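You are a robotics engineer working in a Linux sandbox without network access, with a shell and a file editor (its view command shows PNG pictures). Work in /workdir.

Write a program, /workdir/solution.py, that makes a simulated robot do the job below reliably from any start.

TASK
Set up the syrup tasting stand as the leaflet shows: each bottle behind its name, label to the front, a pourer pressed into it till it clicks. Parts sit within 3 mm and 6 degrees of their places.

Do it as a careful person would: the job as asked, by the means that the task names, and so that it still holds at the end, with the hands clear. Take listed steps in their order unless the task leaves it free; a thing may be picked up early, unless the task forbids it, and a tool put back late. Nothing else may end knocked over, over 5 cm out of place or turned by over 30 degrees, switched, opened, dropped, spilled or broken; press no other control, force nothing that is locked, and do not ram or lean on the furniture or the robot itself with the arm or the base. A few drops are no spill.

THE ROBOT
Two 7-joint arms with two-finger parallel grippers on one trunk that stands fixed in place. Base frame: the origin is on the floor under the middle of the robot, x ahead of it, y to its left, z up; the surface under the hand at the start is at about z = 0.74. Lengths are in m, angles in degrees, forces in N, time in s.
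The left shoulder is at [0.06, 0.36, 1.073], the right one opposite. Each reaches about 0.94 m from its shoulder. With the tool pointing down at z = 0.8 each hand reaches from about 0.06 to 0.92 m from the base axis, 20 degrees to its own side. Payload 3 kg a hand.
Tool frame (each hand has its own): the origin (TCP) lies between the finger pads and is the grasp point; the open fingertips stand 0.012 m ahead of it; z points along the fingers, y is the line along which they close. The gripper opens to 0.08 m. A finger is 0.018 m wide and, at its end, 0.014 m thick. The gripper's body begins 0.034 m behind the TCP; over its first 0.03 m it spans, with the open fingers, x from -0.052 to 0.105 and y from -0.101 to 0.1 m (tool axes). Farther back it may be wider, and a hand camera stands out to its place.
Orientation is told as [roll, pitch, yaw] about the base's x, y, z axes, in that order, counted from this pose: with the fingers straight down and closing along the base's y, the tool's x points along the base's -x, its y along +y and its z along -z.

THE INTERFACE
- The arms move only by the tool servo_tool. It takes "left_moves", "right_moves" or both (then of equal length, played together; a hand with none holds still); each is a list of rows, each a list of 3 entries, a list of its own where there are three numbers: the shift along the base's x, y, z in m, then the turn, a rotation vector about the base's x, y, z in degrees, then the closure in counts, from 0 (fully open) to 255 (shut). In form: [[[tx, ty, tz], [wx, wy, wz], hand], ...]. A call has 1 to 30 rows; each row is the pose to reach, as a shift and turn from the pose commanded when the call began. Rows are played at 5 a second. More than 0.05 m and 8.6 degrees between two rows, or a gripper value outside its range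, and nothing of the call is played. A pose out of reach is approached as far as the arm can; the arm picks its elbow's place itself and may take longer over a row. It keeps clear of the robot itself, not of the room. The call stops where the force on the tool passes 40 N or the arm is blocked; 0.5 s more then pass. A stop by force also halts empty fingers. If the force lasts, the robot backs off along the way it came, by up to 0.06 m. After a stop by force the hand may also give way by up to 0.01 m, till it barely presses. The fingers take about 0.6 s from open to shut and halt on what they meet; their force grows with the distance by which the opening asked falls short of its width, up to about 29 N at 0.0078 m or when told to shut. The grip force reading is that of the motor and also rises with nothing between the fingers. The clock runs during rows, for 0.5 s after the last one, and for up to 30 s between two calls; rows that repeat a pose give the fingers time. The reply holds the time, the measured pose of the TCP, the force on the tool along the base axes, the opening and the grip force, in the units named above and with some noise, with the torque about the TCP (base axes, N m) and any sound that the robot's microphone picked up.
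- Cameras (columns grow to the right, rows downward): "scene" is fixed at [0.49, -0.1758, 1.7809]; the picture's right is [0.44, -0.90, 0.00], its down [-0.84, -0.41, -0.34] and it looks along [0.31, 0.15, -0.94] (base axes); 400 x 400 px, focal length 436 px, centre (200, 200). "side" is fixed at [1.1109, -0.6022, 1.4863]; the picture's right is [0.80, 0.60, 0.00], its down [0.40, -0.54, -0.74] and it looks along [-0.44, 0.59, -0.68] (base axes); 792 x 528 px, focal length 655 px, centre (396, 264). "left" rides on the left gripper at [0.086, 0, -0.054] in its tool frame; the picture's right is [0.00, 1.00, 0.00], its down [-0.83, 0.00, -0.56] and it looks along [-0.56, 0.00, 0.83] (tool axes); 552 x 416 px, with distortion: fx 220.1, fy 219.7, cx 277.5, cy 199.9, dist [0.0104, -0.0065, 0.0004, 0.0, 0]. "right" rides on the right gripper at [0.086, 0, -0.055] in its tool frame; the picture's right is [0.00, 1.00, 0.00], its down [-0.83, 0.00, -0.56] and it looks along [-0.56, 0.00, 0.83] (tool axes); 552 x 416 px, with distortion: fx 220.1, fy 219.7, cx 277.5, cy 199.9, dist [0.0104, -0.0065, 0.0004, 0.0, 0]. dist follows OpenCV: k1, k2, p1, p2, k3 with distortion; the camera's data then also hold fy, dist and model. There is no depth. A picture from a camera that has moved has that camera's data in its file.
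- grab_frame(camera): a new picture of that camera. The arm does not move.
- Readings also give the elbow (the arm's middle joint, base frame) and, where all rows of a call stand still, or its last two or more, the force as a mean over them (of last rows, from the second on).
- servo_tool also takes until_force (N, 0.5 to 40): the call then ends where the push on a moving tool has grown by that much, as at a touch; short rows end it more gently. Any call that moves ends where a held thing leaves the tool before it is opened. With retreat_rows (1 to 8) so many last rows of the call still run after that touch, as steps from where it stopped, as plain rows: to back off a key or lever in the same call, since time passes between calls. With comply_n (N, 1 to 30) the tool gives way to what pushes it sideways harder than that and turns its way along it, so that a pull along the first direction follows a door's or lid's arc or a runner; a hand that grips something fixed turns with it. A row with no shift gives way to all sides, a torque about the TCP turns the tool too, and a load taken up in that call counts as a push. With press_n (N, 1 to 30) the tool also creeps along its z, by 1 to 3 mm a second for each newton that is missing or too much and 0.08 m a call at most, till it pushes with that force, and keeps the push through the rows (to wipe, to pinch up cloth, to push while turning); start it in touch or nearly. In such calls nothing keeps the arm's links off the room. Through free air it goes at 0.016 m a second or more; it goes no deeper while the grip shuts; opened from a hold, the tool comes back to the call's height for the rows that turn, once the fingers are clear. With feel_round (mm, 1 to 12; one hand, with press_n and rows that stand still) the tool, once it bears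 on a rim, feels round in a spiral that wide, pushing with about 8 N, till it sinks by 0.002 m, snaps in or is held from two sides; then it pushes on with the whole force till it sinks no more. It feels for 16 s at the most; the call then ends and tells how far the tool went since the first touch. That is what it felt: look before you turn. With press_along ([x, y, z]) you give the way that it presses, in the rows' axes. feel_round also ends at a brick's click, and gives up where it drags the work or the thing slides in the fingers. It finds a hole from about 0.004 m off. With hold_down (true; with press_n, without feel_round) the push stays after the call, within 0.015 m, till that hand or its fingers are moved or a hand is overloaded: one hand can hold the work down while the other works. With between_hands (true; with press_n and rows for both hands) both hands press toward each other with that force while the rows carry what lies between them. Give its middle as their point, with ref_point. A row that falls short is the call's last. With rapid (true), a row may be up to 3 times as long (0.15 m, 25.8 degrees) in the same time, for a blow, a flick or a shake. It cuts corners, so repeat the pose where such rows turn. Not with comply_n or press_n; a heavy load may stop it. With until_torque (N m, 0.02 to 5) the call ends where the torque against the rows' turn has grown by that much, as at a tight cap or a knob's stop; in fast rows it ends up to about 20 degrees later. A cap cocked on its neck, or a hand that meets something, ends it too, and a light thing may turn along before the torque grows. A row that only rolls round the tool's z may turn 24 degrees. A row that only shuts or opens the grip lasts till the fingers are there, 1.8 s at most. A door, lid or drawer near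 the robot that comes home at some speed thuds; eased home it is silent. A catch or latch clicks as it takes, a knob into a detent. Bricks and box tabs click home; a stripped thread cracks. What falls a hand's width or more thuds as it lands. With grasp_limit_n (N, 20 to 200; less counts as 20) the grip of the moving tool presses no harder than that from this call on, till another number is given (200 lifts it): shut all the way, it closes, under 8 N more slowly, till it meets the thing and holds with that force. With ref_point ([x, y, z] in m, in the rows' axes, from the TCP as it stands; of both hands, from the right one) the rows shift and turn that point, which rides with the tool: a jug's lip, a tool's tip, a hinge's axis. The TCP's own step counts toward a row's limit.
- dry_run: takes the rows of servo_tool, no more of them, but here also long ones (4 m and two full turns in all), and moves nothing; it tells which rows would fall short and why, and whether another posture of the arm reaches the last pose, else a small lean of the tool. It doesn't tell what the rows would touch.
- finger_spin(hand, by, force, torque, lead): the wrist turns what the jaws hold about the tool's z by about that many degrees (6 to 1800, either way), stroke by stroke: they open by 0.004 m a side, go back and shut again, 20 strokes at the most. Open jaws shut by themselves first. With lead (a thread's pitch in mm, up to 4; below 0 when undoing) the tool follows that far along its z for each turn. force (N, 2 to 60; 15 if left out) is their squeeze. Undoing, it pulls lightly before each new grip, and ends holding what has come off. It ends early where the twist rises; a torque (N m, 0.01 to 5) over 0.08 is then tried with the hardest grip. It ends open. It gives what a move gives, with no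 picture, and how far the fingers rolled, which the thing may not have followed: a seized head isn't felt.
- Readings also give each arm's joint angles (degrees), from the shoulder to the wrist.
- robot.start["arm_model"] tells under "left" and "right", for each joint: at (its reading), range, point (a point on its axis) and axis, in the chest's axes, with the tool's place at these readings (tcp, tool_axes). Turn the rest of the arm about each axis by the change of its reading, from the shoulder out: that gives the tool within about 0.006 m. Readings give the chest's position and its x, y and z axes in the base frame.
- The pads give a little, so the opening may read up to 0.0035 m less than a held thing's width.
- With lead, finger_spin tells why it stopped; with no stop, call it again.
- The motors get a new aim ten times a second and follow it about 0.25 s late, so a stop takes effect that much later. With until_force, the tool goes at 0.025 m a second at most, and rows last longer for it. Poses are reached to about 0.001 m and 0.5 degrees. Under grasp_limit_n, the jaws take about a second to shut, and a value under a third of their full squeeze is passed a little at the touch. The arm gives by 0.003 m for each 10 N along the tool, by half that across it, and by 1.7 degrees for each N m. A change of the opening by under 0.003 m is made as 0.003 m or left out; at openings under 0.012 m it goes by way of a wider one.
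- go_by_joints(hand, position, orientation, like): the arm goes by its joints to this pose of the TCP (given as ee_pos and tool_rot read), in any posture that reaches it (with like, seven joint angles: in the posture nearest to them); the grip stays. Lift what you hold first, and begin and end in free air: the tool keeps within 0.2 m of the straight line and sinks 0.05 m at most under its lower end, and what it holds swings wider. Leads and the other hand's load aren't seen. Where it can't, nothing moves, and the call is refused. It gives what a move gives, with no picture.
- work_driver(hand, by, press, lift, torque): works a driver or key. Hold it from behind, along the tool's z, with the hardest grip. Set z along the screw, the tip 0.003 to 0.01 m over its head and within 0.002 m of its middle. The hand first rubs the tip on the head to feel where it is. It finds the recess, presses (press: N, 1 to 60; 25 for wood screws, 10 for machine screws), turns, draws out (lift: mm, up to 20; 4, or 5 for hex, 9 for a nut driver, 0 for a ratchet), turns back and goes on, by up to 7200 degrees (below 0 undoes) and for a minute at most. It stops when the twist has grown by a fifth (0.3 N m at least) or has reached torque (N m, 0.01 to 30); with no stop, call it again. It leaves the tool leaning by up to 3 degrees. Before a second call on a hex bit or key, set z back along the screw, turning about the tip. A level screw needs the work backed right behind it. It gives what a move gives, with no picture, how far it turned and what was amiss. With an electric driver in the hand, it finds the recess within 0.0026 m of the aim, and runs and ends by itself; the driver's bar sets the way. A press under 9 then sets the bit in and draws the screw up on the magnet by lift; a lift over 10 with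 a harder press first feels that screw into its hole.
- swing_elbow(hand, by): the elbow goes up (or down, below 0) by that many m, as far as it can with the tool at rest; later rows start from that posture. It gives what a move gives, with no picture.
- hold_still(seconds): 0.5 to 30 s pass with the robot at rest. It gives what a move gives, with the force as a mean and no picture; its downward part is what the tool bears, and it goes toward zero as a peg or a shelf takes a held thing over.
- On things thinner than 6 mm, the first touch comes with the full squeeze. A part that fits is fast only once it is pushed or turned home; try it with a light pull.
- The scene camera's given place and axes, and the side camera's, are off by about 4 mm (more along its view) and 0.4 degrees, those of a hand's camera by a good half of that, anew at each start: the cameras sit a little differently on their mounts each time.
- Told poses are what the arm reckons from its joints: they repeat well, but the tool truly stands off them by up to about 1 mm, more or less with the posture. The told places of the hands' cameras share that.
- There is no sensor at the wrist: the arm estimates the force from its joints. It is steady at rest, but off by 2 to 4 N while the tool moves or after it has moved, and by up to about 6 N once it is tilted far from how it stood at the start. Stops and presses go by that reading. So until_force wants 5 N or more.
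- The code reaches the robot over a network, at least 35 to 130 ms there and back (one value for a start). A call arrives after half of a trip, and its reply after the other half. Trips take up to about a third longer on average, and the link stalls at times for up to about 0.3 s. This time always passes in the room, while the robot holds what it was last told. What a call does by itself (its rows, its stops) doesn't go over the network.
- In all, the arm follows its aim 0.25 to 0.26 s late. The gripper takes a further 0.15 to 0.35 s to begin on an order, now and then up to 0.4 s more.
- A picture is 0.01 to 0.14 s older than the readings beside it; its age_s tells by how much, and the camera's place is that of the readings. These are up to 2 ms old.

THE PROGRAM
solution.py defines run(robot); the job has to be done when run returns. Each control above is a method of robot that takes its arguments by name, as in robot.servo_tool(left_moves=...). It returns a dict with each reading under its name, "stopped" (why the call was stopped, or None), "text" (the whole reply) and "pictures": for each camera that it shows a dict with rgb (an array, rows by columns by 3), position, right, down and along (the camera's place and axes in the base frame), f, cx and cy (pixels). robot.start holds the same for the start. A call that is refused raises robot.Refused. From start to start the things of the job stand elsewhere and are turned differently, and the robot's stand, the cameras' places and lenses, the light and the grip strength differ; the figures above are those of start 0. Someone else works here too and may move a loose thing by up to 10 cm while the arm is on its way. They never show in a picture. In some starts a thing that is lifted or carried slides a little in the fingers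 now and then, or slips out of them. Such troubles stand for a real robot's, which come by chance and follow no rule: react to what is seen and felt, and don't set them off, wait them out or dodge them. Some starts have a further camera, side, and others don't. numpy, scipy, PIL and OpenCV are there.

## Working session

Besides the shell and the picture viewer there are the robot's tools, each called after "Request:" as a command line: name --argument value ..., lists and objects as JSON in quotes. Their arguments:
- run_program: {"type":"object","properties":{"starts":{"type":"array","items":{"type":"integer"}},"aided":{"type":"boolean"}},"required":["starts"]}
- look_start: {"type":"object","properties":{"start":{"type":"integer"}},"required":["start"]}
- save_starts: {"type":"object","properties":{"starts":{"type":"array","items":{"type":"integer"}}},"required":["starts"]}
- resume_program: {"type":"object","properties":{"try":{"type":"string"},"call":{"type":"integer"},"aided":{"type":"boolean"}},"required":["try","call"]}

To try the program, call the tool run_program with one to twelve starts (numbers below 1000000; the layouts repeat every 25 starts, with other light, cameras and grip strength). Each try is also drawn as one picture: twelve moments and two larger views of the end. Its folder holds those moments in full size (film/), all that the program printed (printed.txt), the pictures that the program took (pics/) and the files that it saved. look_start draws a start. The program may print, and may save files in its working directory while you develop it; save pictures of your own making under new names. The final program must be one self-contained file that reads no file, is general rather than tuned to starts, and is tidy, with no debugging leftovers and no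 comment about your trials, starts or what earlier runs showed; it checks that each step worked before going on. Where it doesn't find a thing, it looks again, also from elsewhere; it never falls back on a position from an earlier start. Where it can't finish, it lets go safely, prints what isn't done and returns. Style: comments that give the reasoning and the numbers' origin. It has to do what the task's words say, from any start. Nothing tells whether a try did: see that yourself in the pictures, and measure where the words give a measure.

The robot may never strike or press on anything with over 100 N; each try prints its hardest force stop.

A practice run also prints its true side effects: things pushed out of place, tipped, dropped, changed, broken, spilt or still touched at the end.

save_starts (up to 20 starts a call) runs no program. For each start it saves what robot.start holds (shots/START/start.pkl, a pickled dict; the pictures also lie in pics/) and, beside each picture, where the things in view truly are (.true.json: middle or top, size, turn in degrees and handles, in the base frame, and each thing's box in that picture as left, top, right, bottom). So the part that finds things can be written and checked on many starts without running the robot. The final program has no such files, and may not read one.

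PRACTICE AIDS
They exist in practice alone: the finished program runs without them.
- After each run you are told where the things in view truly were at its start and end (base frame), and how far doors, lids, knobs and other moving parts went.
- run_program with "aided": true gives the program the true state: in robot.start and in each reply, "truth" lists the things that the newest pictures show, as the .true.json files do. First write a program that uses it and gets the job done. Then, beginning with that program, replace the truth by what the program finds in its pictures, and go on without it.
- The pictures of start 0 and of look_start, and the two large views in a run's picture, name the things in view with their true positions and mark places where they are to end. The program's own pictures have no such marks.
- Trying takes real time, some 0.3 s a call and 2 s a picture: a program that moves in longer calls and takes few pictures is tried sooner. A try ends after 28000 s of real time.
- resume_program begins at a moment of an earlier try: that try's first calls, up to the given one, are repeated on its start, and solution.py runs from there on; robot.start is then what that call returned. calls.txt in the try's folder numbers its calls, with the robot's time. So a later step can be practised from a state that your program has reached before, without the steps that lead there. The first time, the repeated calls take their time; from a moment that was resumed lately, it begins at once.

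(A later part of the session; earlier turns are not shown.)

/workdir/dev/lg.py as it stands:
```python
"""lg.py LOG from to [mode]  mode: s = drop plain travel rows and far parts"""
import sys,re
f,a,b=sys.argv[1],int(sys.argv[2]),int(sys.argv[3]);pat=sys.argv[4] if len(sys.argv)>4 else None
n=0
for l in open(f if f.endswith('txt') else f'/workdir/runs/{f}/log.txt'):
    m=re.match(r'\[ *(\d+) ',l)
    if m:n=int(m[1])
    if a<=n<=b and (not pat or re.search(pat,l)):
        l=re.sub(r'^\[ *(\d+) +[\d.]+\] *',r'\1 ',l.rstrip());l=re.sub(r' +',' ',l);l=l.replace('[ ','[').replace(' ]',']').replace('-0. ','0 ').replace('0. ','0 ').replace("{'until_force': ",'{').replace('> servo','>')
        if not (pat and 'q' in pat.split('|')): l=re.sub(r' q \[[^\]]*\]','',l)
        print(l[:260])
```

```bash
cd /workdir && python3 dev/lg.py 012_start0 36 62 'take|look #| s0\.[0-3]|!|find [a-z]' | head -24; echo; python3 dev/lg.py 012_start10 40 110 'take|look #| s0\.[0-2]|!|find [a-z]|\{15|until_force.: 15' | grep -v 'fit 1v.*s0.[0-2]' | head -44
```

```text
41 look #13 right (824.5,-197.1,968.9 y80.3 l0.3) open 79.9
 grape bottle d[-0.3 0.7 0.][0 0 0.2] n27 s0.30 E[0 -0.4 -0.] 2.9 t0
44 look #14 right (697.8,-264.7,1001.7 y39.8 l20.3) open 79.9
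44 take left lemon bottle G(0.0,0.0,69.0 y90.0 l0.0)w38.5
47 look #15 left (672.2,86.6,872.5 y-12.4 l0.0) open 79.9
 grape bottle d[-1.5 0 0.][0 0 1.2] n148 s0.22 E[-0.8 -0.2 -0.] 3.9 t0
 caramel bottle d[-1.7 -1.1 0.][0 0 -0.7] n86 s0.10 E[-0.3 0.1 0.] -3.0 t0
47 ! something has been moved
47 ! something has been moved
47 ! something has been moved
47 ! something has been moved
50 look #16 left (627.6,157.7,925.4 y-0.2 l0.0) open 79.9
54 look #17 left (670.0,138.3,958.0 y160.1 l20.1) open 79.9
54 find grape bottle .
54 fit 2v #17: grape bottle d[-4.3 -3. -0.][0 0 3.7] n303 s0.38 E[-0.2 -0.7 -0.] 89.7 t0
54 find caramel bottle .
58 look #18 left (572.3,124.9,865.4 y40.1 l0.1) open 79.9
 lemon bottle d[-1.1 0.8 0.][0 0 0.5] n89 s0.31 E[0.4 -0.1 0.] 0.8 t0
58 take left lemon bottle G(0.0,0.0,69.0 y90.0 l0.0)w38.5
61 look #19 left (672.5,89.2,872.5 y-9.5 l0.3) open 79.9
 grape bottle d[-0.5 0 0.][0 0 1.5] n147 s0.22 E[-0.7 -0.3 0.] 2.7 t0
 caramel bottle d[0 -0.7 0.][0 0 -0.7] n84 s0.10 E[-0.3 -0.5 0.] -0.6 t0
61 ! something has been moved
61 ! something has been moved

41 look #16 left (705.9,316.8,926.0 y-0.0 l0.0) open 80.1
45 look #17 left (752.6,316.4,957.8 y-179.8 l19.8) open 80.1
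45 find grape bottle .
49 look #18 left (622.8,285.6,898.4 y19.6 l20.1) open 80.1
49 take right drip grid G(30.0,0.0,22.4 y180.0 l20.0)w29.4
52 look #19 right (610.5,-24.3,790.4 y77.1 l20.1) open 80.1
60 look #20 right (808.0,-5.7,810.4 y17.1 l20.1) open 29.4
69 look #21 left (814.7,24.7,892.3 y-59.6 l20.2) open 80.1
72 look #22 left (674.1,35.7,1002.5 y-20.0 l20.0) open 80.1
72 take right base G(56.0,47.0,29.4 y180.0 l10.0)w41.5
76 look #23 right (807.9,-101.1,800.2 y16.7 l10.0) open 80.1
82 > r 10r {15} [772.9 -111.9 769.4] [0 -10.1 16.9] F [1.5 -1.2 -3.2] w41.4
83 look #24 right (772.8,-111.5,769.7 y16.9 l10.1) open 41.4
84 > r 10r {15} [736.5 -114.6 769.6] [0 -10.1 16.8] F [1. -3. -2.4] w41.4
85 look #25 right (736.6,-114.4,769.7 y16.9 l10.1) open 41.4
86 > r 9r {15} [706.1 -116.1 769.9] [-0.1 -9.9 23.4] F [1. -2.2 -2.9] w42.6
87 look #26 right (706.2,-115.7,770.2 y23.5 l9.9) open 42.6
88 > r 11r {15} [696.6 -97.1 770.7] [-0.2 -9.9 44.] F [0.2 -2.9 0.] w46.2
89 look #27 right (696.8,-96.8,770.6 y44.0 l9.9) open 46.2
90 > r 13r {15} [695.1 -82.5 770.7] [-0.5 -9.9 71.] F [3.3 -2.6 -1.5] w48.0
91 look #28 right (695.0,-81.9,770.6 y71.0 l9.8) open 48.0
93 ! the base did not slide as it should
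93 ! the base did not slide as it should
97 look #29 left (692.9,-16.8,926.7 y-0.2 l0.1) open 80.1
101 look #30 left (727.1,21.0,957.3 y-140.0 l19.9) open 80.1
101 find base .
101 fit 2v #30: base d[1.1 -2.5 -0.][0 0 0.8] n1985 s0.29 E[0.7 -0.4 0.7] 179.8 t0
101 take right base G(0.0,47.0,28.0 y180.0 l0.0)w41.5
105 look #31 right (725.6,-33.9,799.9 y59.0 l0.6) open 79.8
```

```bash
cd /workdir && python3 dev/lg.py 012_start10 86 92 'fit 1v' ; python3 dev/rv.py v/a.png 2 1.3 012_start0 19 012_start10 15 28 012_start7 20
```

```text
87 fit 1v #26: base d[3.1 2.5 -0.][0 0 -3.1] n216 s0.51 E[-8.8 -2.9 0.7] -0.1 t0
87 fit 1v #26: base d[-2.8 -0.3 -0.][0 0 -0.2] n217 s0.49 E[-1. -0.1 0.7] -0.1 t0
87 fit 1v #26: base d[0.5 6.1 -0.][0 0 -5.4] n226 s0.46 E[-8.2 -3.4 0.7] 0.6 t0
87 fit 1v #26: base d[-0.3 -3.3 -0.][0 0 2.8] n217 s0.49 E[-1. -0.1 0.7] -0.1 t0
87 fit 1v #26: base d[2.1 0.8 -0.][0 0 -0.2] n252 s0.17 E[-15.4 2.1 0.7] 8.8 t0
89 fit 1v #27: base d[3.9 6.4 -0.][0 0 -8.3] n183 s0.37 E[-16.9 -10.4 0.7] 0.1 t0
89 fit 1v #27: base d[5. 4.2 -0.][0 0 -3.7] n200 s0.28 E[-15.9 -9.9 0.7] 1.7 t0
89 fit 1v #27: base d[5.1 3.3 -0.][0 0 -2.5] n229 s0.13 E[-23.2 -8.6 0.7] 8.9 t0
89 fit 1v #27: base d[-1.5 1.8 -0.][0 0 -2.5] n188 s0.43 E[-8.6 -4.9 0.7] -0.1 t0
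89 fit 1v #27: base d[2.3 4.9 -0.][0 0 -4.8] n228 s0.14 E[-23.4 -7.6 0.7] 9.7 t0
91 fit 1v #28: base d[0 2.2 -0.][0 0 -2.8] n181 s0.33 E[-5.5 -8.1 0.7] 0.1 t0
91 fit 1v #28: base d[2.4 -0.3 -0.][0 0 0.2] n181 s0.33 E[-5.5 -8.1 0.7] 0.1 t0
91 fit 1v #28: base d[4.8 2. -0.][0 0 -1.8] n199 s0.17 E[-11.5 -13.1 0.7] 4.0 t0
91 fit 1v #28: base d[-4.2 -2.6 -0.][0 0 1.8] n172 s0.24 E[0.1 -0.9 0.7] -1.3 t0
91 fit 1v #28: base d[0.2 2.5 -0.][0 0 -1.7] n218 s0.17 E[-12.2 -10.1 0.7] 7.2 t0
```

View /workdir/v/a.png

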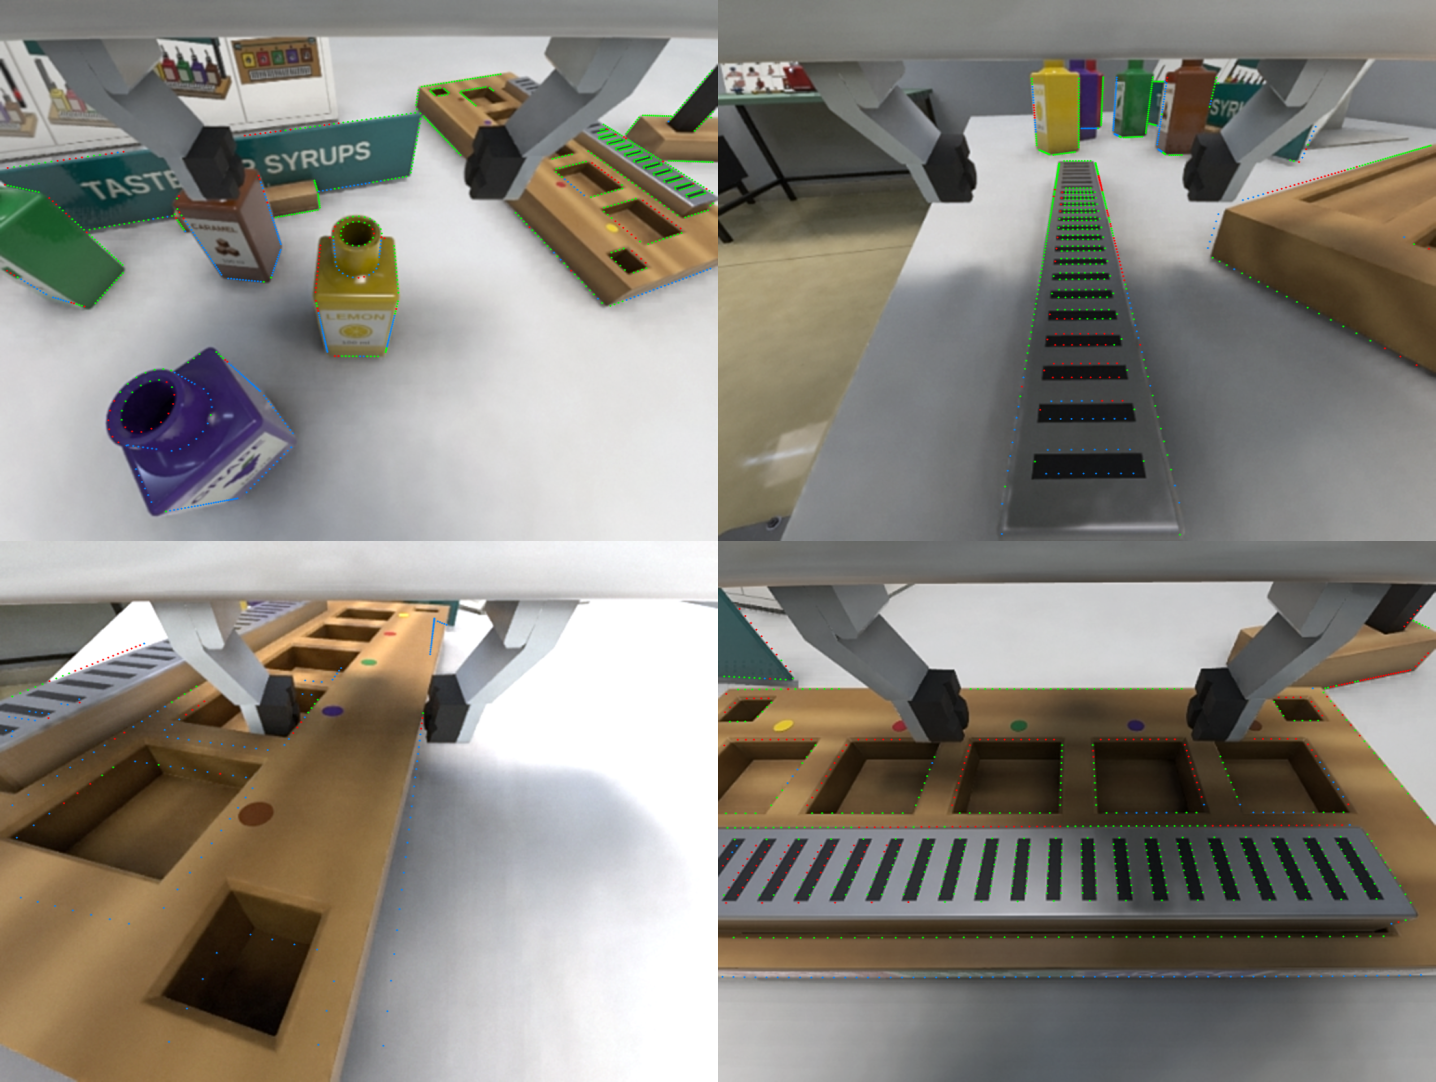

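```bash
cd /workdir && grep -n "slide_base\|take .* base\|stopped on\|take left sign" runs/012_start7/log.txt runs/012_start5/log.txt | cut -c1-140 | head; python3 dev/lg.py 012_start7 50 75 'take|\{15|until_force.: 15|fit 1v.*base|!' | head -20;  python3 dev/lg.py 012_start7 160 168 '>|take|insert|q' | head -20; python3 dev/lg.py 012_start5 150 185 '>|take|insert|press|jaws' | head -40
```

```text
runs/012_start7/log.txt:227:[  68  125.3]    slide_base
runs/012_start7/log.txt:229:[  68  125.3]      take right base G(28.0,6.0,28.0 y90.0 l0.0)w15
runs/012_start7/log.txt:289:[  90  169.8]    slide_base
runs/012_start7/log.txt:570:[ 165  312.2]        ! the left hand was stopped on its way
runs/012_start7/log.txt:571:[ 165  312.2]      ! the left hand was stopped on its way
runs/012_start7/log.txt:572:[ 165  312.2]    ! the left hand was stopped on its way
runs/012_start5/log.txt:180:[  53   99.3]    slide_base
runs/012_start5/log.txt:182:[  53   99.3]      take right base G(28.0,6.0,28.0 y90.0 l0.0)w15
runs/012_start5/log.txt:899:[ 358  636.6]      take left sign G(0.0,0.0,42.0 y0.0 l0.0)w3.5
runs/012_start5/log.txt:917:[ 365  650.3]      take left sign G(0.0,0.0,42.0 y0.0 l0.0)w3.5
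68 take right base G(28.0,6.0,28.0 y90.0 l0.0)w15
160 > l 4r [609.2 173.1 938.8] [0 -20.2 -0.5] F [-0.5 -1. -1.2] w38.4 q [-87 -35 108 130 54 29 -16]
161 > l 18r [719.9 242.2 938.] [-0.2 -20.1 -119.4] F [-0.1 -2. -1.1] w38.4 q [-140 -44 133 87 49 79 -138]
162 > l 3r [719.9 242.2 898.2] [-0.2 -20.1 -119.9] F [-0.4 -0.2 0.2] w38.4 q [-140 -48 134 87 52 76 -140]
164 > l 5r [801.3 183.3 885.1] [-0.2 -20 -112.4] F [-0.1 -0.2 -2.5] w38.4 q [-147 -66 132 57 62 84 -123]
165 > l 18r [703.6 69.4 857.5] [-0.1 -0.2 -17.1] F [1.4 -0.9 1.2] w21.3 q [-111 -67 115 85 63 69 -22] stopped in row 18 (left hand): the held thing left the tool; the commanded pose is now the measured one
166 > l 6r [607. 129. 970.9] [0.1 0.1 -9.7] F [0 -2. -2.3] w20.5 q [-89 -52 98 111 55 71 -21]
167 > l 13r [449.8 520.8 1049.9] [0 0.1 -0.2] F [1.7 -1.2 -2.4] w20.5 q [-90 -43 60 141 40 70 -54]
168 > r 3r [450.2 -520.5 1050.3] [0 0.1 -0.1] F [-1.3 -2. 1.6] w80.2 q [-21 -20 -1 143 0 57 -22]
151 > l 3r [762.3 399.4 872.] [-0.1 -0.3 88.9] F [-0.3 -2.3 0.5] w51.8
152 > l 1r [762.3 399.4 872.] [-0.1 -0.3 88.9] F [-0.4 -2.3 0.5] w51.8
153 > l 15r {7.0} [762. 399.6 808.8] [-0.1 -0.3 88.9] F [-0.3 -2. 0.1] w51.8
154 > l 1r [762.1 399.5 809.] [-0.1 -0.2 88.9] F [-0.6 -2.4 0.9] w38.1
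155 > l 10r [761.9 399.7 871.6] [-0.1 -0.2 88.9] F [0.9 -1.7 -2.7] w38.1
155 insert left the rose bottle in its pocket 0
156 > l 19r [756.2 209.5 892.8] [0.1 0.1 -38.5] F [0.3 -0.5 -1.9] w38.1
157 > l 8r [674.5 23.9 856.7] [0 -0.1 -82.7] F [0.5 -1.5 -0.9] w38.1
158 fit 1v #34: jaws d[-2.7 0.1 1.7][0.1 2.2 0.2] n97 s0.77 E[0.1 -2. -1.7] 0.2 t0
158 fit 1v #34: jaws d[-0.1 -0.1 0.1][0 0 -0.1] n98 s0.60 E[-0.4 -0.2 -0.2] 0.4 t0
159 > l 3r [675.8 23.9 857.] [0 -0.1 -82.6] F [0.8 -1.4 -1.6] w38.1
160 > l 17r {7.0} [675.6 24.1 822.1] [0 -0.1 -82.7] F [-0.5 -0.6 2.8] w38.1
161 > l 3r [675.4 24.2 822.3] [0 0 -82.6] F [0 -1.7 -1.2] w38.1
162 > l 1r [675.6 24.1 822.5] [0 -0.1 -82.9] F [-0.2 -2. 0.5] w52.2
163 > l 8r [675.8 24.4 885.8] [0 -0.1 -82.9] F [-0.5 -1.2 0.1] w52.2
163 take left lemon bottle G(0.0,0.0,69.0 y0.0 l0.0)w38.5
164 > l 4r [646.8 59.7 886.7] [-0.2 0.1 -76.1] F [0.8 -2.5 0.7] w80.0
165 > l 5r [596.7 156.1 872.] [0 0.1 -70.9] F [0 -1.7 -0.8] w80.0
167 > l 3r [597.7 154.8 872.1] [-0.2 -0.2 -73.6] F [-1.6 -1.2 0.4] w51.8
168 > l 1r [597.7 155. 872.1] [-0.2 -0.2 -73.6] F [-1.7 -1.3 0.5] w51.8
169 > l 15r {7.0} [597.9 155.2 809.] [-0.2 -0.2 -73.6] F [0.5 -0.8 1.4] w51.8
170 > l 1r [598. 155.2 809.] [-0.1 -0.2 -73.6] F [0.5 -0.5 1.5] w38.1
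171 > l 10r [597.3 155.1 872.3] [-0.1 -0.2 -73.6] F [-0.2 -1.7 -2.5] w38.1
171 insert left the lemon bottle in its pocket 0
172 > l 4r [638.5 103.3 883.3] [-0.2 -0.2 -82.9] F [-0.7 -0.2 -2.7] w38.1
173 > l 4r [668.2 78.5 856.7] [-0.1 -0.2 -82.9] F [-0.5 -0.8 -0.7] w38.1
174 fit 1v #36: jaws d[0.7 0.1 -0.3][0 -0.1 0.3] n98 s0.78 E[-0.3 1.5 -0.2] -0.2 t0
174 fit 1v #36: jaws d[0.3 0.1 0.1][0 0.1 0.1] n98 s0.76 E[-0.2 1.2 -0.5] 0.0 t0
175 > l 3r [668.2 78.6 857.3] [-0.2 -0.2 -82.4] F [-1. -0.9 -1.7] w38.1
176 > l 17r {7.0} [669. 80 832.1] [-0.2 -0.2 -82.4] F [-0.8 -0.8 -0.6] w38.1 stopped in row 13 (left hand): the force on the tool changed by as much as was asked; the commanded pose now lies on the row's line, as far along as the tool got
177 > l 6r [668.6 78.8 856.5] [-0.2 -0.2 -82.4] F [0.7 -2.4 -3.5] w38.1
178 > l 3r [666.8 77.9 856.8] [-0.1 0.3 -82.9] F [1.6 -1.1 -1.3] w38.1
179 fit 1v #37: jaws d[0.5 0 -0.1][0 -0.3 0.1] n98 s0.78 E[-0.5 0.9 -0.] -0.1 t1
179 fit 1v #37: jaws d[0.2 0 -0.1][0 0 0.] n98 s0.80 E[-0.5 0.7 -0.1] 0.0 t1
180 > l 3r [668.6 79. 857.] [0.3 -0.3 -82.9] F [1. -0.6 -1.4] w38.1
181 > l 17r {7.0} [669.1 80 832.] [0.2 -0.2 -82.9] F [-0.3 1.5 1.7] w38.1 stopped in row 12 (left hand): the force on the tool changed by as much as was asked; the commanded pose now lies on the row's line, as far along as the tool got
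182 > l 6r [668.3 79.2 857.] [0.2 -0.3 -82.9] F [0 -2.8 -2.2] w38.1
183 > l 3r [667.2 77.7 857.1] [-0.2 -0.2 -82.4] F [0.2 -1.3 -1.4] w38.1
184 fit 1v #38: jaws d[-2. -0.2 0.2][-0.2 2. -0.5] n97 s0.76 E[-0.1 0.1 -0.3] 1.0 t0
184 fit 1v #38: jaws d[0.1 0 0.][0 0 -0.] n98 s0.78 E[-0.1 1.5 -0.2] 0.5 t0
```

```bash
cd /workdir && grep -n "press\|heard" runs/012_start5/log.txt | cut -c1-60,150-260 | head -12; python3 dev/lg.py 012_start5 205 232 '> .* F|take|insert|press|jaws|pourer d|fit 1v.*bottle' | tail -27;  python3 dev/lg.py 012_start5 358 365 '>|take|fit 1v.*sign|rest'; python3 dev/lg.py 012_start7 1 160 '> .* l |q' | grep '> l' | sed -E 's/ F \[[^]]*\] w[0-9.]*//' | awk 'NR%2==0' | cut -c1-90 | sed -n '3,28p'
```

```text
569:[ 214  388.7]      press right
614:[ 236  422.0]      press right
660:[ 259  458.0]      press right
702:[ 280  495.0]      press right
748:[ 304  535.8]      press right
754:[ 310  541.7]        > servo r 2r  [668.8  79.9 877.5] [
211 > r 4r [695.9 -141.3 914.5] [-0.3 0.7 3.1] F [-0.1 -0.9 -0.7] w6.1
212 fit 1v #43: jaws d[2.5 0 -1.3][0 -5.1 -0.] n35 s0.80 E[-0.7 -0.5 0.7] -0.7 t1
212 fit 1v #43: jaws d[-0.1 0 -0.3][0 0 -0.] n40 s0.50 E[0.9 -0.5 -0.3] -0.7 t1
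212 fit 1v #43: caramel bottle d[0 -0.1 0.][0 0 -0.2] n128 s0.38 E[-0.9 0.1 -0.1] -3.3 t0
213 > r 3r [697. -141.6 914.5] [-0.2 1.2 3.7] F [0.4 -0.3 -0.7] w6.1
214 > r 18r {7.0} [697.4 -141.4 878.9] [-0.2 1.1 3.7] F [0.6 -0.5 5.2] w6.1
214 press right
215 > r 2r [697. -141.3 878.8] [-0.2 1. 3.7] F [0.5 -1. 7.] w6.1
216 > r 2r [697. -141.4 878.7] [-0.2 0.9 3.8] F [0.3 0.2 8.8] w6.1
217 > r 2r [697.7 -141.3 878.8] [-0.2 1. 3.7] F [-0.5 -0.6 10.2] w6.1
218 > r 2r [697.4 -141.2 878.7] [-0.2 0.9 3.7] F [-0.5 -1.3 11.7] w6.1
219 > r 2r [697.3 -141.3 878.6] [-0.2 0.9 3.8] F [-0.9 -0.5 13.4] w6.1
220 > r 2r [697.3 -141.4 878.6] [-0.2 0.9 3.8] F [-0.7 -0.6 13.1] w6.1
221 > r 3r [697.3 -141.4 878.6] [-0.2 0.9 3.8] F [-0.7 -0.7 13.1] w6.1
222 > r 1r [697.3 -141.4 878.] [-0.2 0.9 3.8] F [1.2 0 0.1] w16.0
223 > r 7r [696.3 -141.8 924.] [-0.2 0.9 3.7] F [0.2 0.1 -2.] w16.0
223 take right pourer G(0.0,0.0,41.5 y90.0 l0.0)w6
224 > r 5r [621.5 -181.8 905.8] [-0.1 0.3 -2.2] F [1.2 1.2 -0.1] w80.0
225 > r 6r [615.4 -315.1 843.] [0.1 0 -17.9] F [0.5 1.2 -0.1] w80.0
226 fit 1v #44: pourer d[0 -0.1 -0.1][0 0 -0.] n56 s0.98 E[0.8 -0.1 -0.6] 0.0 t0
227 > r 3r [614.9 -314.8 842.8] [-0.5 -0.1 -18.3] F [0.1 0.7 -0.2] w16.3
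228 > r 1r [614.9 -314.8 842.8] [-0.5 -0.1 -18.3] F [0.1 0.6 -0.1] w16.3
229 > r 13r {7.0} [615.1 -314.5 789.4] [-0.5 -0.1 -18.3] F [0 0.7 0.] w16.3
230 > r 1r [615.1 -314.6 789.5] [-0.5 -0.1 -18.3] F [0 0.6 0.] w6.1
231 > r 9r [615. -314.9 843.2] [-0.5 0.3 -18.3] F [1.2 1.2 -1.5] w6.1
231 insert right a pourer in the grape bottle 0
232 > r 9r [635.1 -95. 979.7] [-0.8 0 -11.8] F [0.2 0 -0.9] w6.1
 sign rest d[-0.3 1. 0.][0 0 -0.2] n189 s0.98 E
358 take left sign G(0.0,0.0,42.0 y0.0 l0.0)w3.5
359 > l 12r [817.3 103.2 993.8] [14.9 0.1 -33.] F [0.6 -1.5 0.3] w80.0
360 > l 11r [874.9 171.4 839.5] [22.2 0.1 -90.7] F [-1.3 -2.3 0.6] w80.0
 sign rest d[0.9 -2.3 -0.][0 0 0.2] n185 s0.82 E[-0.6 1. -0.] 0.5 t0
361 fit 1v #60: sign d[0 0 -0.1][0.1 0 -0.] n114 s0.76 E[-0.6 1. -0.1] 0.5 t0
362 > l 3r [872.3 168.4 840.2] [21.7 -0.3 -90.7] F [-1.4 -2.9 1.2] w63.0
363 > l 1r [872.3 168.6 840.1] [21.7 -0.3 -90.6] F [-1.1 -2.8 1.3] w63.0
364 > l 13r {7.0} [892.8 163.6 820.6] [23.2 -0.8 -90.6] F [-0.6 -1.1 -0.7] w63.0 stopped in row 11 (left hand): the arm was blocked (forearm on something outside); the commanded pose is now the measured one
365 > l 5r [870.7 170.4 837.7] [21.8 0.4 -90.7] F [0.2 -1.6 0.3] w63.0
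365 take left sign G(0.0,0.0,42.0 y0.0 l0.0)w3.5
12 > l 17r [449.4 519.3 1049.8] [0.1 -0.1 -0.1] q [-22 -21 0 144 0 57 -22]
25 > l 1r [536.9 157.6 865.6] [0.1 -0.1 -0.1] q [1 16 21 134 -11 32 31]
28 > l 1r [570.4 260.2 898.4] [0 -20 -0.1] q [-1 8 9 145 -29 8 35]
31 > l 16r [571.4 1. 789.6] [-0.2 0.2 -91.4] q [3 45 34 107 -37 40 -33]
34 > l 1r [570.7 -0.2 790.4] [-0.2 0.2 -91.3] q [3 44 34 107 -37 40 -33]
36 > l 1r [571.1 0.2 760.8] [-0.1 -0.3 -91.3] q [3 48 32 106 -40 38 -31]
38 > l 5r [670 -42.8 833.8] [-0.2 0 -89.8] q [9 55 34 78 -33 56 -40]
41 > l 3r [694.8 -40.4 808.5] [-0.2 0 -88.2] q [11 61 32 70 -33 58 -41]
43 > l 5r [694.6 -40 808.4] [-0.1 -0.4 -88.] q [11 61 32 71 -33 57 -41]
46 > l 3r [694.3 -40.6 808.5] [0.2 0.2 -88.1] q [11 61 31 71 -33 57 -41]
48 > l 6r [693.8 -40.4 808.] [0 0.5 -87.8] q [12 61 31 70 -33 58 -41]
51 > l 3r [694.5 -42.5 808.1] [-0.3 1.3 -87.6] q [13 62 31 69 -33 59 -41]
53 > l 6r [694.6 -42.5 807.6] [-0.5 1.3 -87.5] q [13 62 30 68 -32 59 -41]
56 > l 3r [693.5 -39.8 807.8] [-0.2 2.2 -87.6] q [13 61 30 69 -33 60 -40]
58 > l 3r [694.6 -40.1 781.] [-0.2 2.3 -87.9] q [14 64 29 67 -33 58 -41]
60 > l 5r [694.3 -40.3 810.9] [-0.2 2.4 -87.9] q [13 61 30 68 -32 60 -41]
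66 > l 17r [578.8 -39.1 893.1] [-0.1 -19.9 -0.1] q [4 33 37 112 -56 37 78]
69 > l 17r [450 520.3 1050.1] [0 -0.2 -0.3] q [-40 -22 17 144 8 57 -29]
85 > l 1r [677.6 -36.5 925.2] [0 0 -0.2] q [8 48 35 77 -28 64 46]
88 > l 2r [709.9 -0.2 957.9] [-0.1 -20.1 -140.] q [-6 66 61 58 -34 84 -100]
91 > l 22r [600 148.6 878.2] [0.2 -1.4 -2.9] q [-17 27 39 121 -28 40 37]
94 > l 6r [660.1 257.4 924.9] [0 0.3 -0.1] q [-28 26 40 113 -22 49 24]
97 > l 22r [695.3 257.3 951.3] [0.1 -15.9 -143.6] q [-42 51 64 91 -34 76 -116]
99 > l 1r [704.7 256.6 958.6] [-0.2 -20 -179.8] q [-32 57 64 76 -41 94 -149]
102 > l 5r [570.2 260.9 898.9] [0.1 -19.9 -0.4] q [-12 9 19 144 -33 9 38]
105 > l 11r [561.1 289.1 865.1] [0.2 0.1 39.9] q [-12 14 20 136 -10 31 55]
```

```bash
cd /workdir; wc -l src/*.py; cat src/10_geometry.py src/20_shapes.py
```

```text
  261 src/10_geometry.py
  100 src/20_shapes.py
  196 src/30_vision.py
  145 src/40_scene.py
  125 src/50_hand.py
  342 src/60_plan.py
  299 src/70_job.py
 1468 total
import collections
import contextlib
import copy
import itertools

import cv2
import numpy as np
from scipy.linalg import block_diag
from scipy.ndimage import gaussian_filter1d
from scipy.sparse import coo_matrix
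from scipy.sparse.csgraph import dijkstra

# ---------------------------------------------------------------- geometry
# Lengths are in mm and angles in degrees throughout; a pose is a 4 x 4 matrix.

X, Y, Z = np.eye(3)
TABLE = 740.0


def frame(at=(0, 0, 0), turn=(0, 0, 0)):
    """The pose at a point, turned by a rotation vector."""
    pose = np.eye(4)
    pose[:3, :3] = cv2.Rodrigues(np.radians(np.array(turn, float)))[0]
    pose[:3, 3] = at
    return pose


def standing(x, y, z, yaw=0.0):
    return frame((x, y, z), (0, 0, yaw))


def flat(pose):
    """The nearest pose that stands on the table."""
    return standing(*pose[:2, 3], TABLE, yaw_of(pose))


def inverse(pose):
    result = np.eye(4)
    result[:3, :3] = pose[:3, :3].T
    result[:3, 3] = -pose[:3, :3].T @ pose[:3, 3]
    return result


def apply(pose, points):
    return np.asarray(points, float) @ pose[:3, :3].T + pose[:3, 3]


def shifted(pose, by):
    return frame(by) @ pose


def rotation_vector(pose):
    return np.degrees(cv2.Rodrigues(np.ascontiguousarray(pose[:3, :3]))[0].ravel())


def yaw_of(pose):
    return np.degrees(np.arctan2(pose[1, 0] - pose[0, 1], pose[0, 0] + pose[1, 1]))


def lean_of(pose):
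    return np.degrees(np.arccos(np.clip(pose[2, 2], -1, 1)))


def wrap(angle):
    return (angle + 180) % 360 - 180


def norm(vectors):
    return np.linalg.norm(vectors, axis=-1)


def unit(vectors):
    return vectors / np.maximum(norm(vectors), 1e-9)[..., None]


def ramp(values, zero, one):
    """0 at `zero`, 1 at `one` and beyond, linear between."""
    return np.clip((values - zero) / (one - zero), 0, 1)


class Boxes:
    """A set of boxes: their poses (... x 4 x 4) and half sizes (... x 3)."""

    def __init__(self, poses=(), halves=()):
        self.poses = np.reshape(poses, (-1, 4, 4))
        self.halves = np.reshape(halves, (-1, 3))

    def __add__(self, other):
        return Boxes(np.concatenate([self.poses, other.poses]), np.concatenate([self.halves, other.halves]))

    def at(self, pose):
        """The boxes carried to a pose, or to each of several."""
        poses = np.reshape(pose, (-1, 1, 4, 4))
        return Boxes(poses @ self.poses, np.tile(self.halves, (len(poses), 1)))

    def grown(self, margin):
        return Boxes(self.poses, self.halves + margin)

    def corners(self):
        local = np.array(list(itertools.product((-1, 1), repeat=3))) * self.halves[:, None]
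        return local @ self.poses[:, :3, :3].transpose(0, 2, 1) + self.poses[:, None, :3, 3]

    def cut(self, eye, points):
        """Which lines of sight from the eye to the points pass through which box (points x boxes)."""
        axes, middles = self.poses[:, :3, :3], self.poses[:, :3, 3]
        start = np.einsum('bi,bij->bj', eye - middles, axes)
        way = np.einsum('pi,bij->pbj', points - eye, axes) + 1e-9
        near, far = (-self.halves - start) / way, (self.halves - start) / way
        enter, leave = np.minimum(near, far).max(2), np.maximum(near, far).min(2)
        return (enter < leave) & (enter < 1) & (leave > 0)

    def room(self, spots):
        """How far spots (... x 2) on the table are from the boxes, seen from above, in a map of 2 mm cells."""
        free = np.ones((1000, 1000), np.uint8)
        for corners in self.corners()[..., :2] / 2 + (0, 500):
            cv2.fillConvexPoly(free, cv2.convexHull(np.rint(corners).astype(np.int32)), 0)
        cells = np.rint(spots / 2 + (0, 500)).astype(int).clip(0, 999)
        return 2 * np.minimum(cv2.distanceTransform(free, cv2.DIST_L2, 5), 500)[cells[..., 1], cells[..., 0]]

    def gap(self, other, horizon=30.0):
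        """The least distance to another set, up to the horizon; never overrated (separating axes)."""
        apart = other.poses[None, :, :3, 3] - self.poses[:, None, :3, 3]
        span = [np.einsum('bij,bj->bi', np.abs(s.poses[:, :3, :3]), s.halves) for s in (self, other)]
        i, j = np.nonzero((np.abs(apart) < span[0][:, None] + span[1][None] + horizon).all(2))
        if not len(i):
            return horizon
        a, b = self.poses[i, :3, :3].transpose(0, 2, 1), other.poses[j, :3, :3].transpose(0, 2, 1)
        crossed = np.cross(a[:, :, None], b[:, None]).reshape(-1, 9, 3) + 1e-6 * a[:, :1]
        axes = np.concatenate([a, b, unit(crossed)], 1)
        extent = sum((np.abs(axes @ own.transpose(0, 2, 1)) * halves[:, None]).sum(2)
                     for own, halves in ((a, self.halves[i]), (b, other.halves[j])))
        return min(horizon, (np.abs((axes * apart[i, j][:, None]).sum(2)) - extent).max(1).min())


def block(x, y, z, pose=np.eye(4)):
    """One box, given by its limits along each axis."""
    limits = np.array([x, y, z], float)
    return Boxes(pose @ frame(limits.mean(1)), np.ptp(limits, axis=1) / 2)


def together(box_sets):
    box_sets = [Boxes(), *box_sets]
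    return Boxes(np.concatenate([s.poses for s in box_sets]), np.concatenate([s.halves for s in box_sets]))


class Shape:
    """A rigid shape: boxes for collisions and hiding, edges to fit, and colour probes to search with."""

    def __init__(self, colour, spacing=2.5):
        self.colour, self.spacing = colour, spacing
        self.boxes = Boxes()
        self.probes = []
        # One row for each sample: point, tangent, the normals of the two faces, rounding, box, is a mark.
        self.edges = np.zeros((0, 15))

    def _samples(self, points, tangents, first, second, rounding=0.0, mark=False):
        rows = np.zeros((len(points), 15))
        for column, vectors in zip((0, 3, 6, 9), (points, tangents, first, second)):
            rows[:, column:column + 3] = vectors
        rows[:, 12:] = rounding, len(self.boxes.halves) - 1, mark
        self.edges = np.vstack([self.edges, rows])

    def _line(self, start, end, *faces, **kind):
        count = max(1, int(norm(end - start) / self.spacing))
        shares = (np.arange(count)[:, None] + 1) / (count + 1)
        self._samples(start + shares * (end - start), unit(end - start), *faces, **kind)

    def _circle(self, z, radius):
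        angles = np.linspace(0, 2 * np.pi, int(2 * np.pi * radius / self.spacing), endpoint=False)
        out = np.outer(np.cos(angles), X) + np.outer(np.sin(angles), Y)
        return z * Z + radius * out, np.cross(Z, out), out

    def box(self, x, y, z, rounding=0.0):
        added = block(x, y, z)
        self.boxes += added
        middle, half = added.poses[0, :3, 3], added.halves[0] - rounding
        for axis, a, b in itertools.product(range(3), (-1, 1), (-1, 1)):
            along, first, second = np.roll(np.eye(3), -axis, 0) * [[1], [a], [b]]
            at = middle + (first + second) * half
            self._line(at - along * half, at + along * half, first, second, rounding=rounding)
        return self

    def cylinder(self, radius, z):
        self.boxes += block((-radius, radius), (-radius, radius), z)
        self._line(z[0] * Z, z[1] * Z, 0, 0, rounding=radius)
        for height, face in zip(z, (-Z, Z)):
            points, tangents, out = self._circle(height, radius)
            self._samples(points, tangents, face, out)
        return self

    def solid(self, boxes):
        """Volume whose edges are not worth fitting."""
        self.boxes += boxes
        return self

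    def mark(self, start, end, face, darker):
        """An edge drawn on a face, with the direction of its darker side."""
        self._line(np.array(start, float), np.array(end, float), face, darker, mark=True)
        return self

    def recess(self, x, y, z, length, width):
        """A darker rectangle in the top of the last box."""
        for along, out in ((X * length, Y * width), (Y * width, X * length)):
            for side in (-1, 1):
                at = np.array([x, y, z]) + side * out / 2
                self.mark(at - along / 2, at + along / 2, Z, -side * unit(out))
        return self

    def bore(self, z, radius):
        """A darker circle in the top of the last cylinder."""
        points, tangents, out = self._circle(z, radius)
        self._samples(points, tangents, Z, -out, mark=True)
        return self

    def probe(self, xs, ys, zs, weight=1.0, colour=None):
        """Points that should show the colour, or should not if the weight is negative."""
        points = np.array(list(itertools.product(xs, ys, zs)), float)
        self.probes.append((colour or self.colour, points, weight))
        return self

    def contour(self, eye):
        """The edge samples that show from the eye: points, tangents, inward directions, boxes, marks."""
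        points, tangents, first, second = (self.edges[:, k:k + 3] for k in (0, 3, 6, 9))
        rounding, boxes, marks = self.edges[:, 12:13], self.edges[:, 13].astype(int), self.edges[:, 14] > 0
        rays = unit(points - eye)
        across = unit(np.cross(tangents, rays))
        # A mark seen at a grazing angle is too narrow to tell its two sides apart.
        pick = marks & ((first * rays).sum(1) < -0.3)
        found = [(points[pick], tangents[pick], second[pick], boxes[pick], marks[pick])]
        for out in (across, -across):
            pick = ~marks & ((out * first).sum(1) >= 0) & ((out * second).sum(1) >= 0)
            found.append(((points + rounding * out)[pick], tangents[pick], -out[pick], boxes[pick], marks[pick]))
        return [np.concatenate(column) for column in zip(*found)]


class Part:
    """A thing and where it is believed to be: on the table, or in a holder (another part or a hand)."""

    def __init__(self, name, shape, local=None, holder=None):
        self.name, self.shape, self.local, self.holder = name, shape, local, holder
        self.lost, self.seat = local is None, None

    @property
    def known(self):
        return not self.lost and (self.holder is None or self.holder.known)

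    @property
    def pose(self):
        return self.holder.pose @ self.local if self.holder else self.local

    @property
    def boxes(self):
        return self.shape.boxes.at(self.pose)

    def put(self, pose, holder=None, seat=None):
        self.local = inverse(holder.pose) @ pose if holder else pose
        self.holder, self.seat, self.lost = holder, seat, False

    def within(self, other):
        return self is other or (self.holder is not None and self.holder.within(other))


# ---------------------------------------------------------------- the parts of the kit
# Each has its origin in the middle of its foot, with z up and its front toward -y. The sizes were
# measured in pictures, and checked with the fingers' opening and by touch.

FLAVOURS = ('lemon', 'rose', 'mint', 'grape', 'caramel')
POCKETS = (-112, -56, 0, 56, 112)
SOCKETS = (-140, 140)


def base_shape():
    shape = Shape('wood', 4).box((-160, 160), (-68, 68), (1.5, 26))
    for x in POCKETS:
        shape.recess(x, 6, 26, 42, 42)
    for x in SOCKETS:
        shape.recess(x, 50, 26, 19.3, 19.3)
    shape.recess(0, -43.3, 26, 242.8, 33.5)
    shape.probe(range(-150, 151, 25), (-62, 60), [24]).probe((-152, 152), (-40, -10, 20), [24])
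    shape.probe(range(-150, 151, 50), (-82, 82), [24], -1).probe((-174, 174), (-45, 0, 45), [24], -1)
    return shape


def grid_shape():
    shape = Shape(None).box((-120, 120), (-15, 15), (0, 16), rounding=1.5)
    for x in range(-110, 111, 10):
        shape.recess(x, 0, 16, 4, 20)
    shape.probe(range(-110, 111, 10), (-5, 5), [16], 1, 'striped')
    shape.probe(range(-110, 111, 20), (-28, 28), [16], -0.5, 'striped')
    return shape.probe((-135, 135), (-5, 5), [16], -0.3, 'striped')


def bottle_shape(flavour):
    shape = Shape(flavour).box((-19.2, 19.2), (-19.2, 19.2), (0, 76), rounding=2.5)
    shape.cylinder(10.3, (80, 98)).bore(98, 7)
    shape.probe((-14, 0, 14), (-14, 0, 14), [72]).probe([0], [0], (10, 40, 90))
    return shape.probe((-30, 30), (-14, 14), [72], -0.5).probe((-14, 14), (-30, 30), [72], -0.5)


def pourer_shape():
    shape = Shape('dark', 1.5).cylinder(6.5, (0, 14)).cylinder(10.8, (15.3, 27.8))
    shape.solid(block((-3, 3), (-13, 8), (28.5, 61)))
    return shape.probe((-5, 5), (-5, 5), [22], 0.4)


def post_shape():
    shape = Shape('dark').box((-9, 9), (-9, 9), (0, 175))
    return shape.probe((-4, 4), (-4, 4), (40, 90, 140)).probe((-22, 22), [0], (40, 90, 140), -0.5)


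def sign_shape():
    shape = Shape('teal', 4).box((-158, 158), (-2, 2), (0, 60))
    shape.probe(range(-150, 151, 20), [0], (20, 52), 2)
    return shape.probe((-170, 170), [0], (20, 52), -0.5)


def wooden_block(length, width, height):
    x, y = length / 2, width / 2
    shape = Shape('wood').box((-x, x), (-y, y), (0, height))
    shape.probe(np.linspace(6 - x, x - 6, 7), (6 - y, y - 6), [height - 2])
    shape.probe(np.linspace(6 - x, x - 6, 4), (-y - 12, y + 12), [height - 2], -0.7)
    return shape.probe((-x - 12, x + 12), (6 - y, y - 6), [height - 2], -0.7)


def leaflet_shape():
    """An A3 sheet leaning back on a stand. It is only an obstacle, told by its drawings of sign and base."""
    slope = frame(turn=(-31, 0, 0))
    shape = Shape(None).solid(block((-215, 215), (-5, 10), (0, 310), slope) + block((-215, 215), (0, 160), (0, 5)))
    for colour, spots in (('teal', ((-70, 97), (-45, 94), (-20, 91), (30, 106), (55, 103), (85, 100))),
                          ('wood', ((-180, 199), (-150, 195), (-120, 191), (115, 84), (150, 84), (190, 84)))):
        shape.probes.append((colour, apply(slope, [(x, 0, z) for x, z in spots]), 1.0))
    return shape


def pads_shape():
    """The edges of the open fingers' black pads, in the tool frame."""
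    shape = Shape(None, 0.25).solid(block((0, 0), (0, 0), (0, 0)))
    for side in (-1, 1):
        shape.mark((9, side * 49.3, -4), (9, side * 49.3, 8), X, -side * Y)
        shape.mark((9, side * 41, 9.2), (9, side * 48, 9.2), X, -Z)
        shape.mark((-9, side * 40.5, -5.5), (-9, side * 45, -5.5), X, Z)
    return shape


def finger_boxes(opening):
    """Both fingers in the tool frame; they slant outward toward the gripper's body."""
    finger = together(block(*limits) for limits in (
        ((-9, 9), (0, 14), (-10, 12)), ((-10, 10), (4, 21), (-22, -10)), ((-11, 11), (8, 28), (-34, -22))))
    return finger.at([standing(0, opening / 2, 0), standing(0, -opening / 2, 0, 180)])


# The rest of the hand: body, a housing on one side, the camera on the other, the wrist and its knob.
HAND = together(block(*limits) for limits in (
    ((-21, 21), (-101, 101), (-112, -34)), ((-52, -20), (-16, 16), (-80, -40)), ((20, 112), (-14, 14), (-83, -47)),
    ((-45, 45), (-45, 45), (-260, -110)), ((-20, 20), (-95, 95), (-150, -110))))
# About the wrist's middle, x toward the shoulder. The forearm rises to the elbow and bulges to the arm's left.
WRIST = block((-135, 50), (-58, 58), (-50, 80))
FOREARM = block((-50, 260), (-130, 58), (-52, 52), frame(turn=-15 * Y))
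BODY_EDGE = block((-19, 19), (-101, 101), (-42, -35))  # as much of the body as its own camera sees
TABLE_TOP = block((400, 1400), (-700, 700), (TABLE - 50, TABLE))
```

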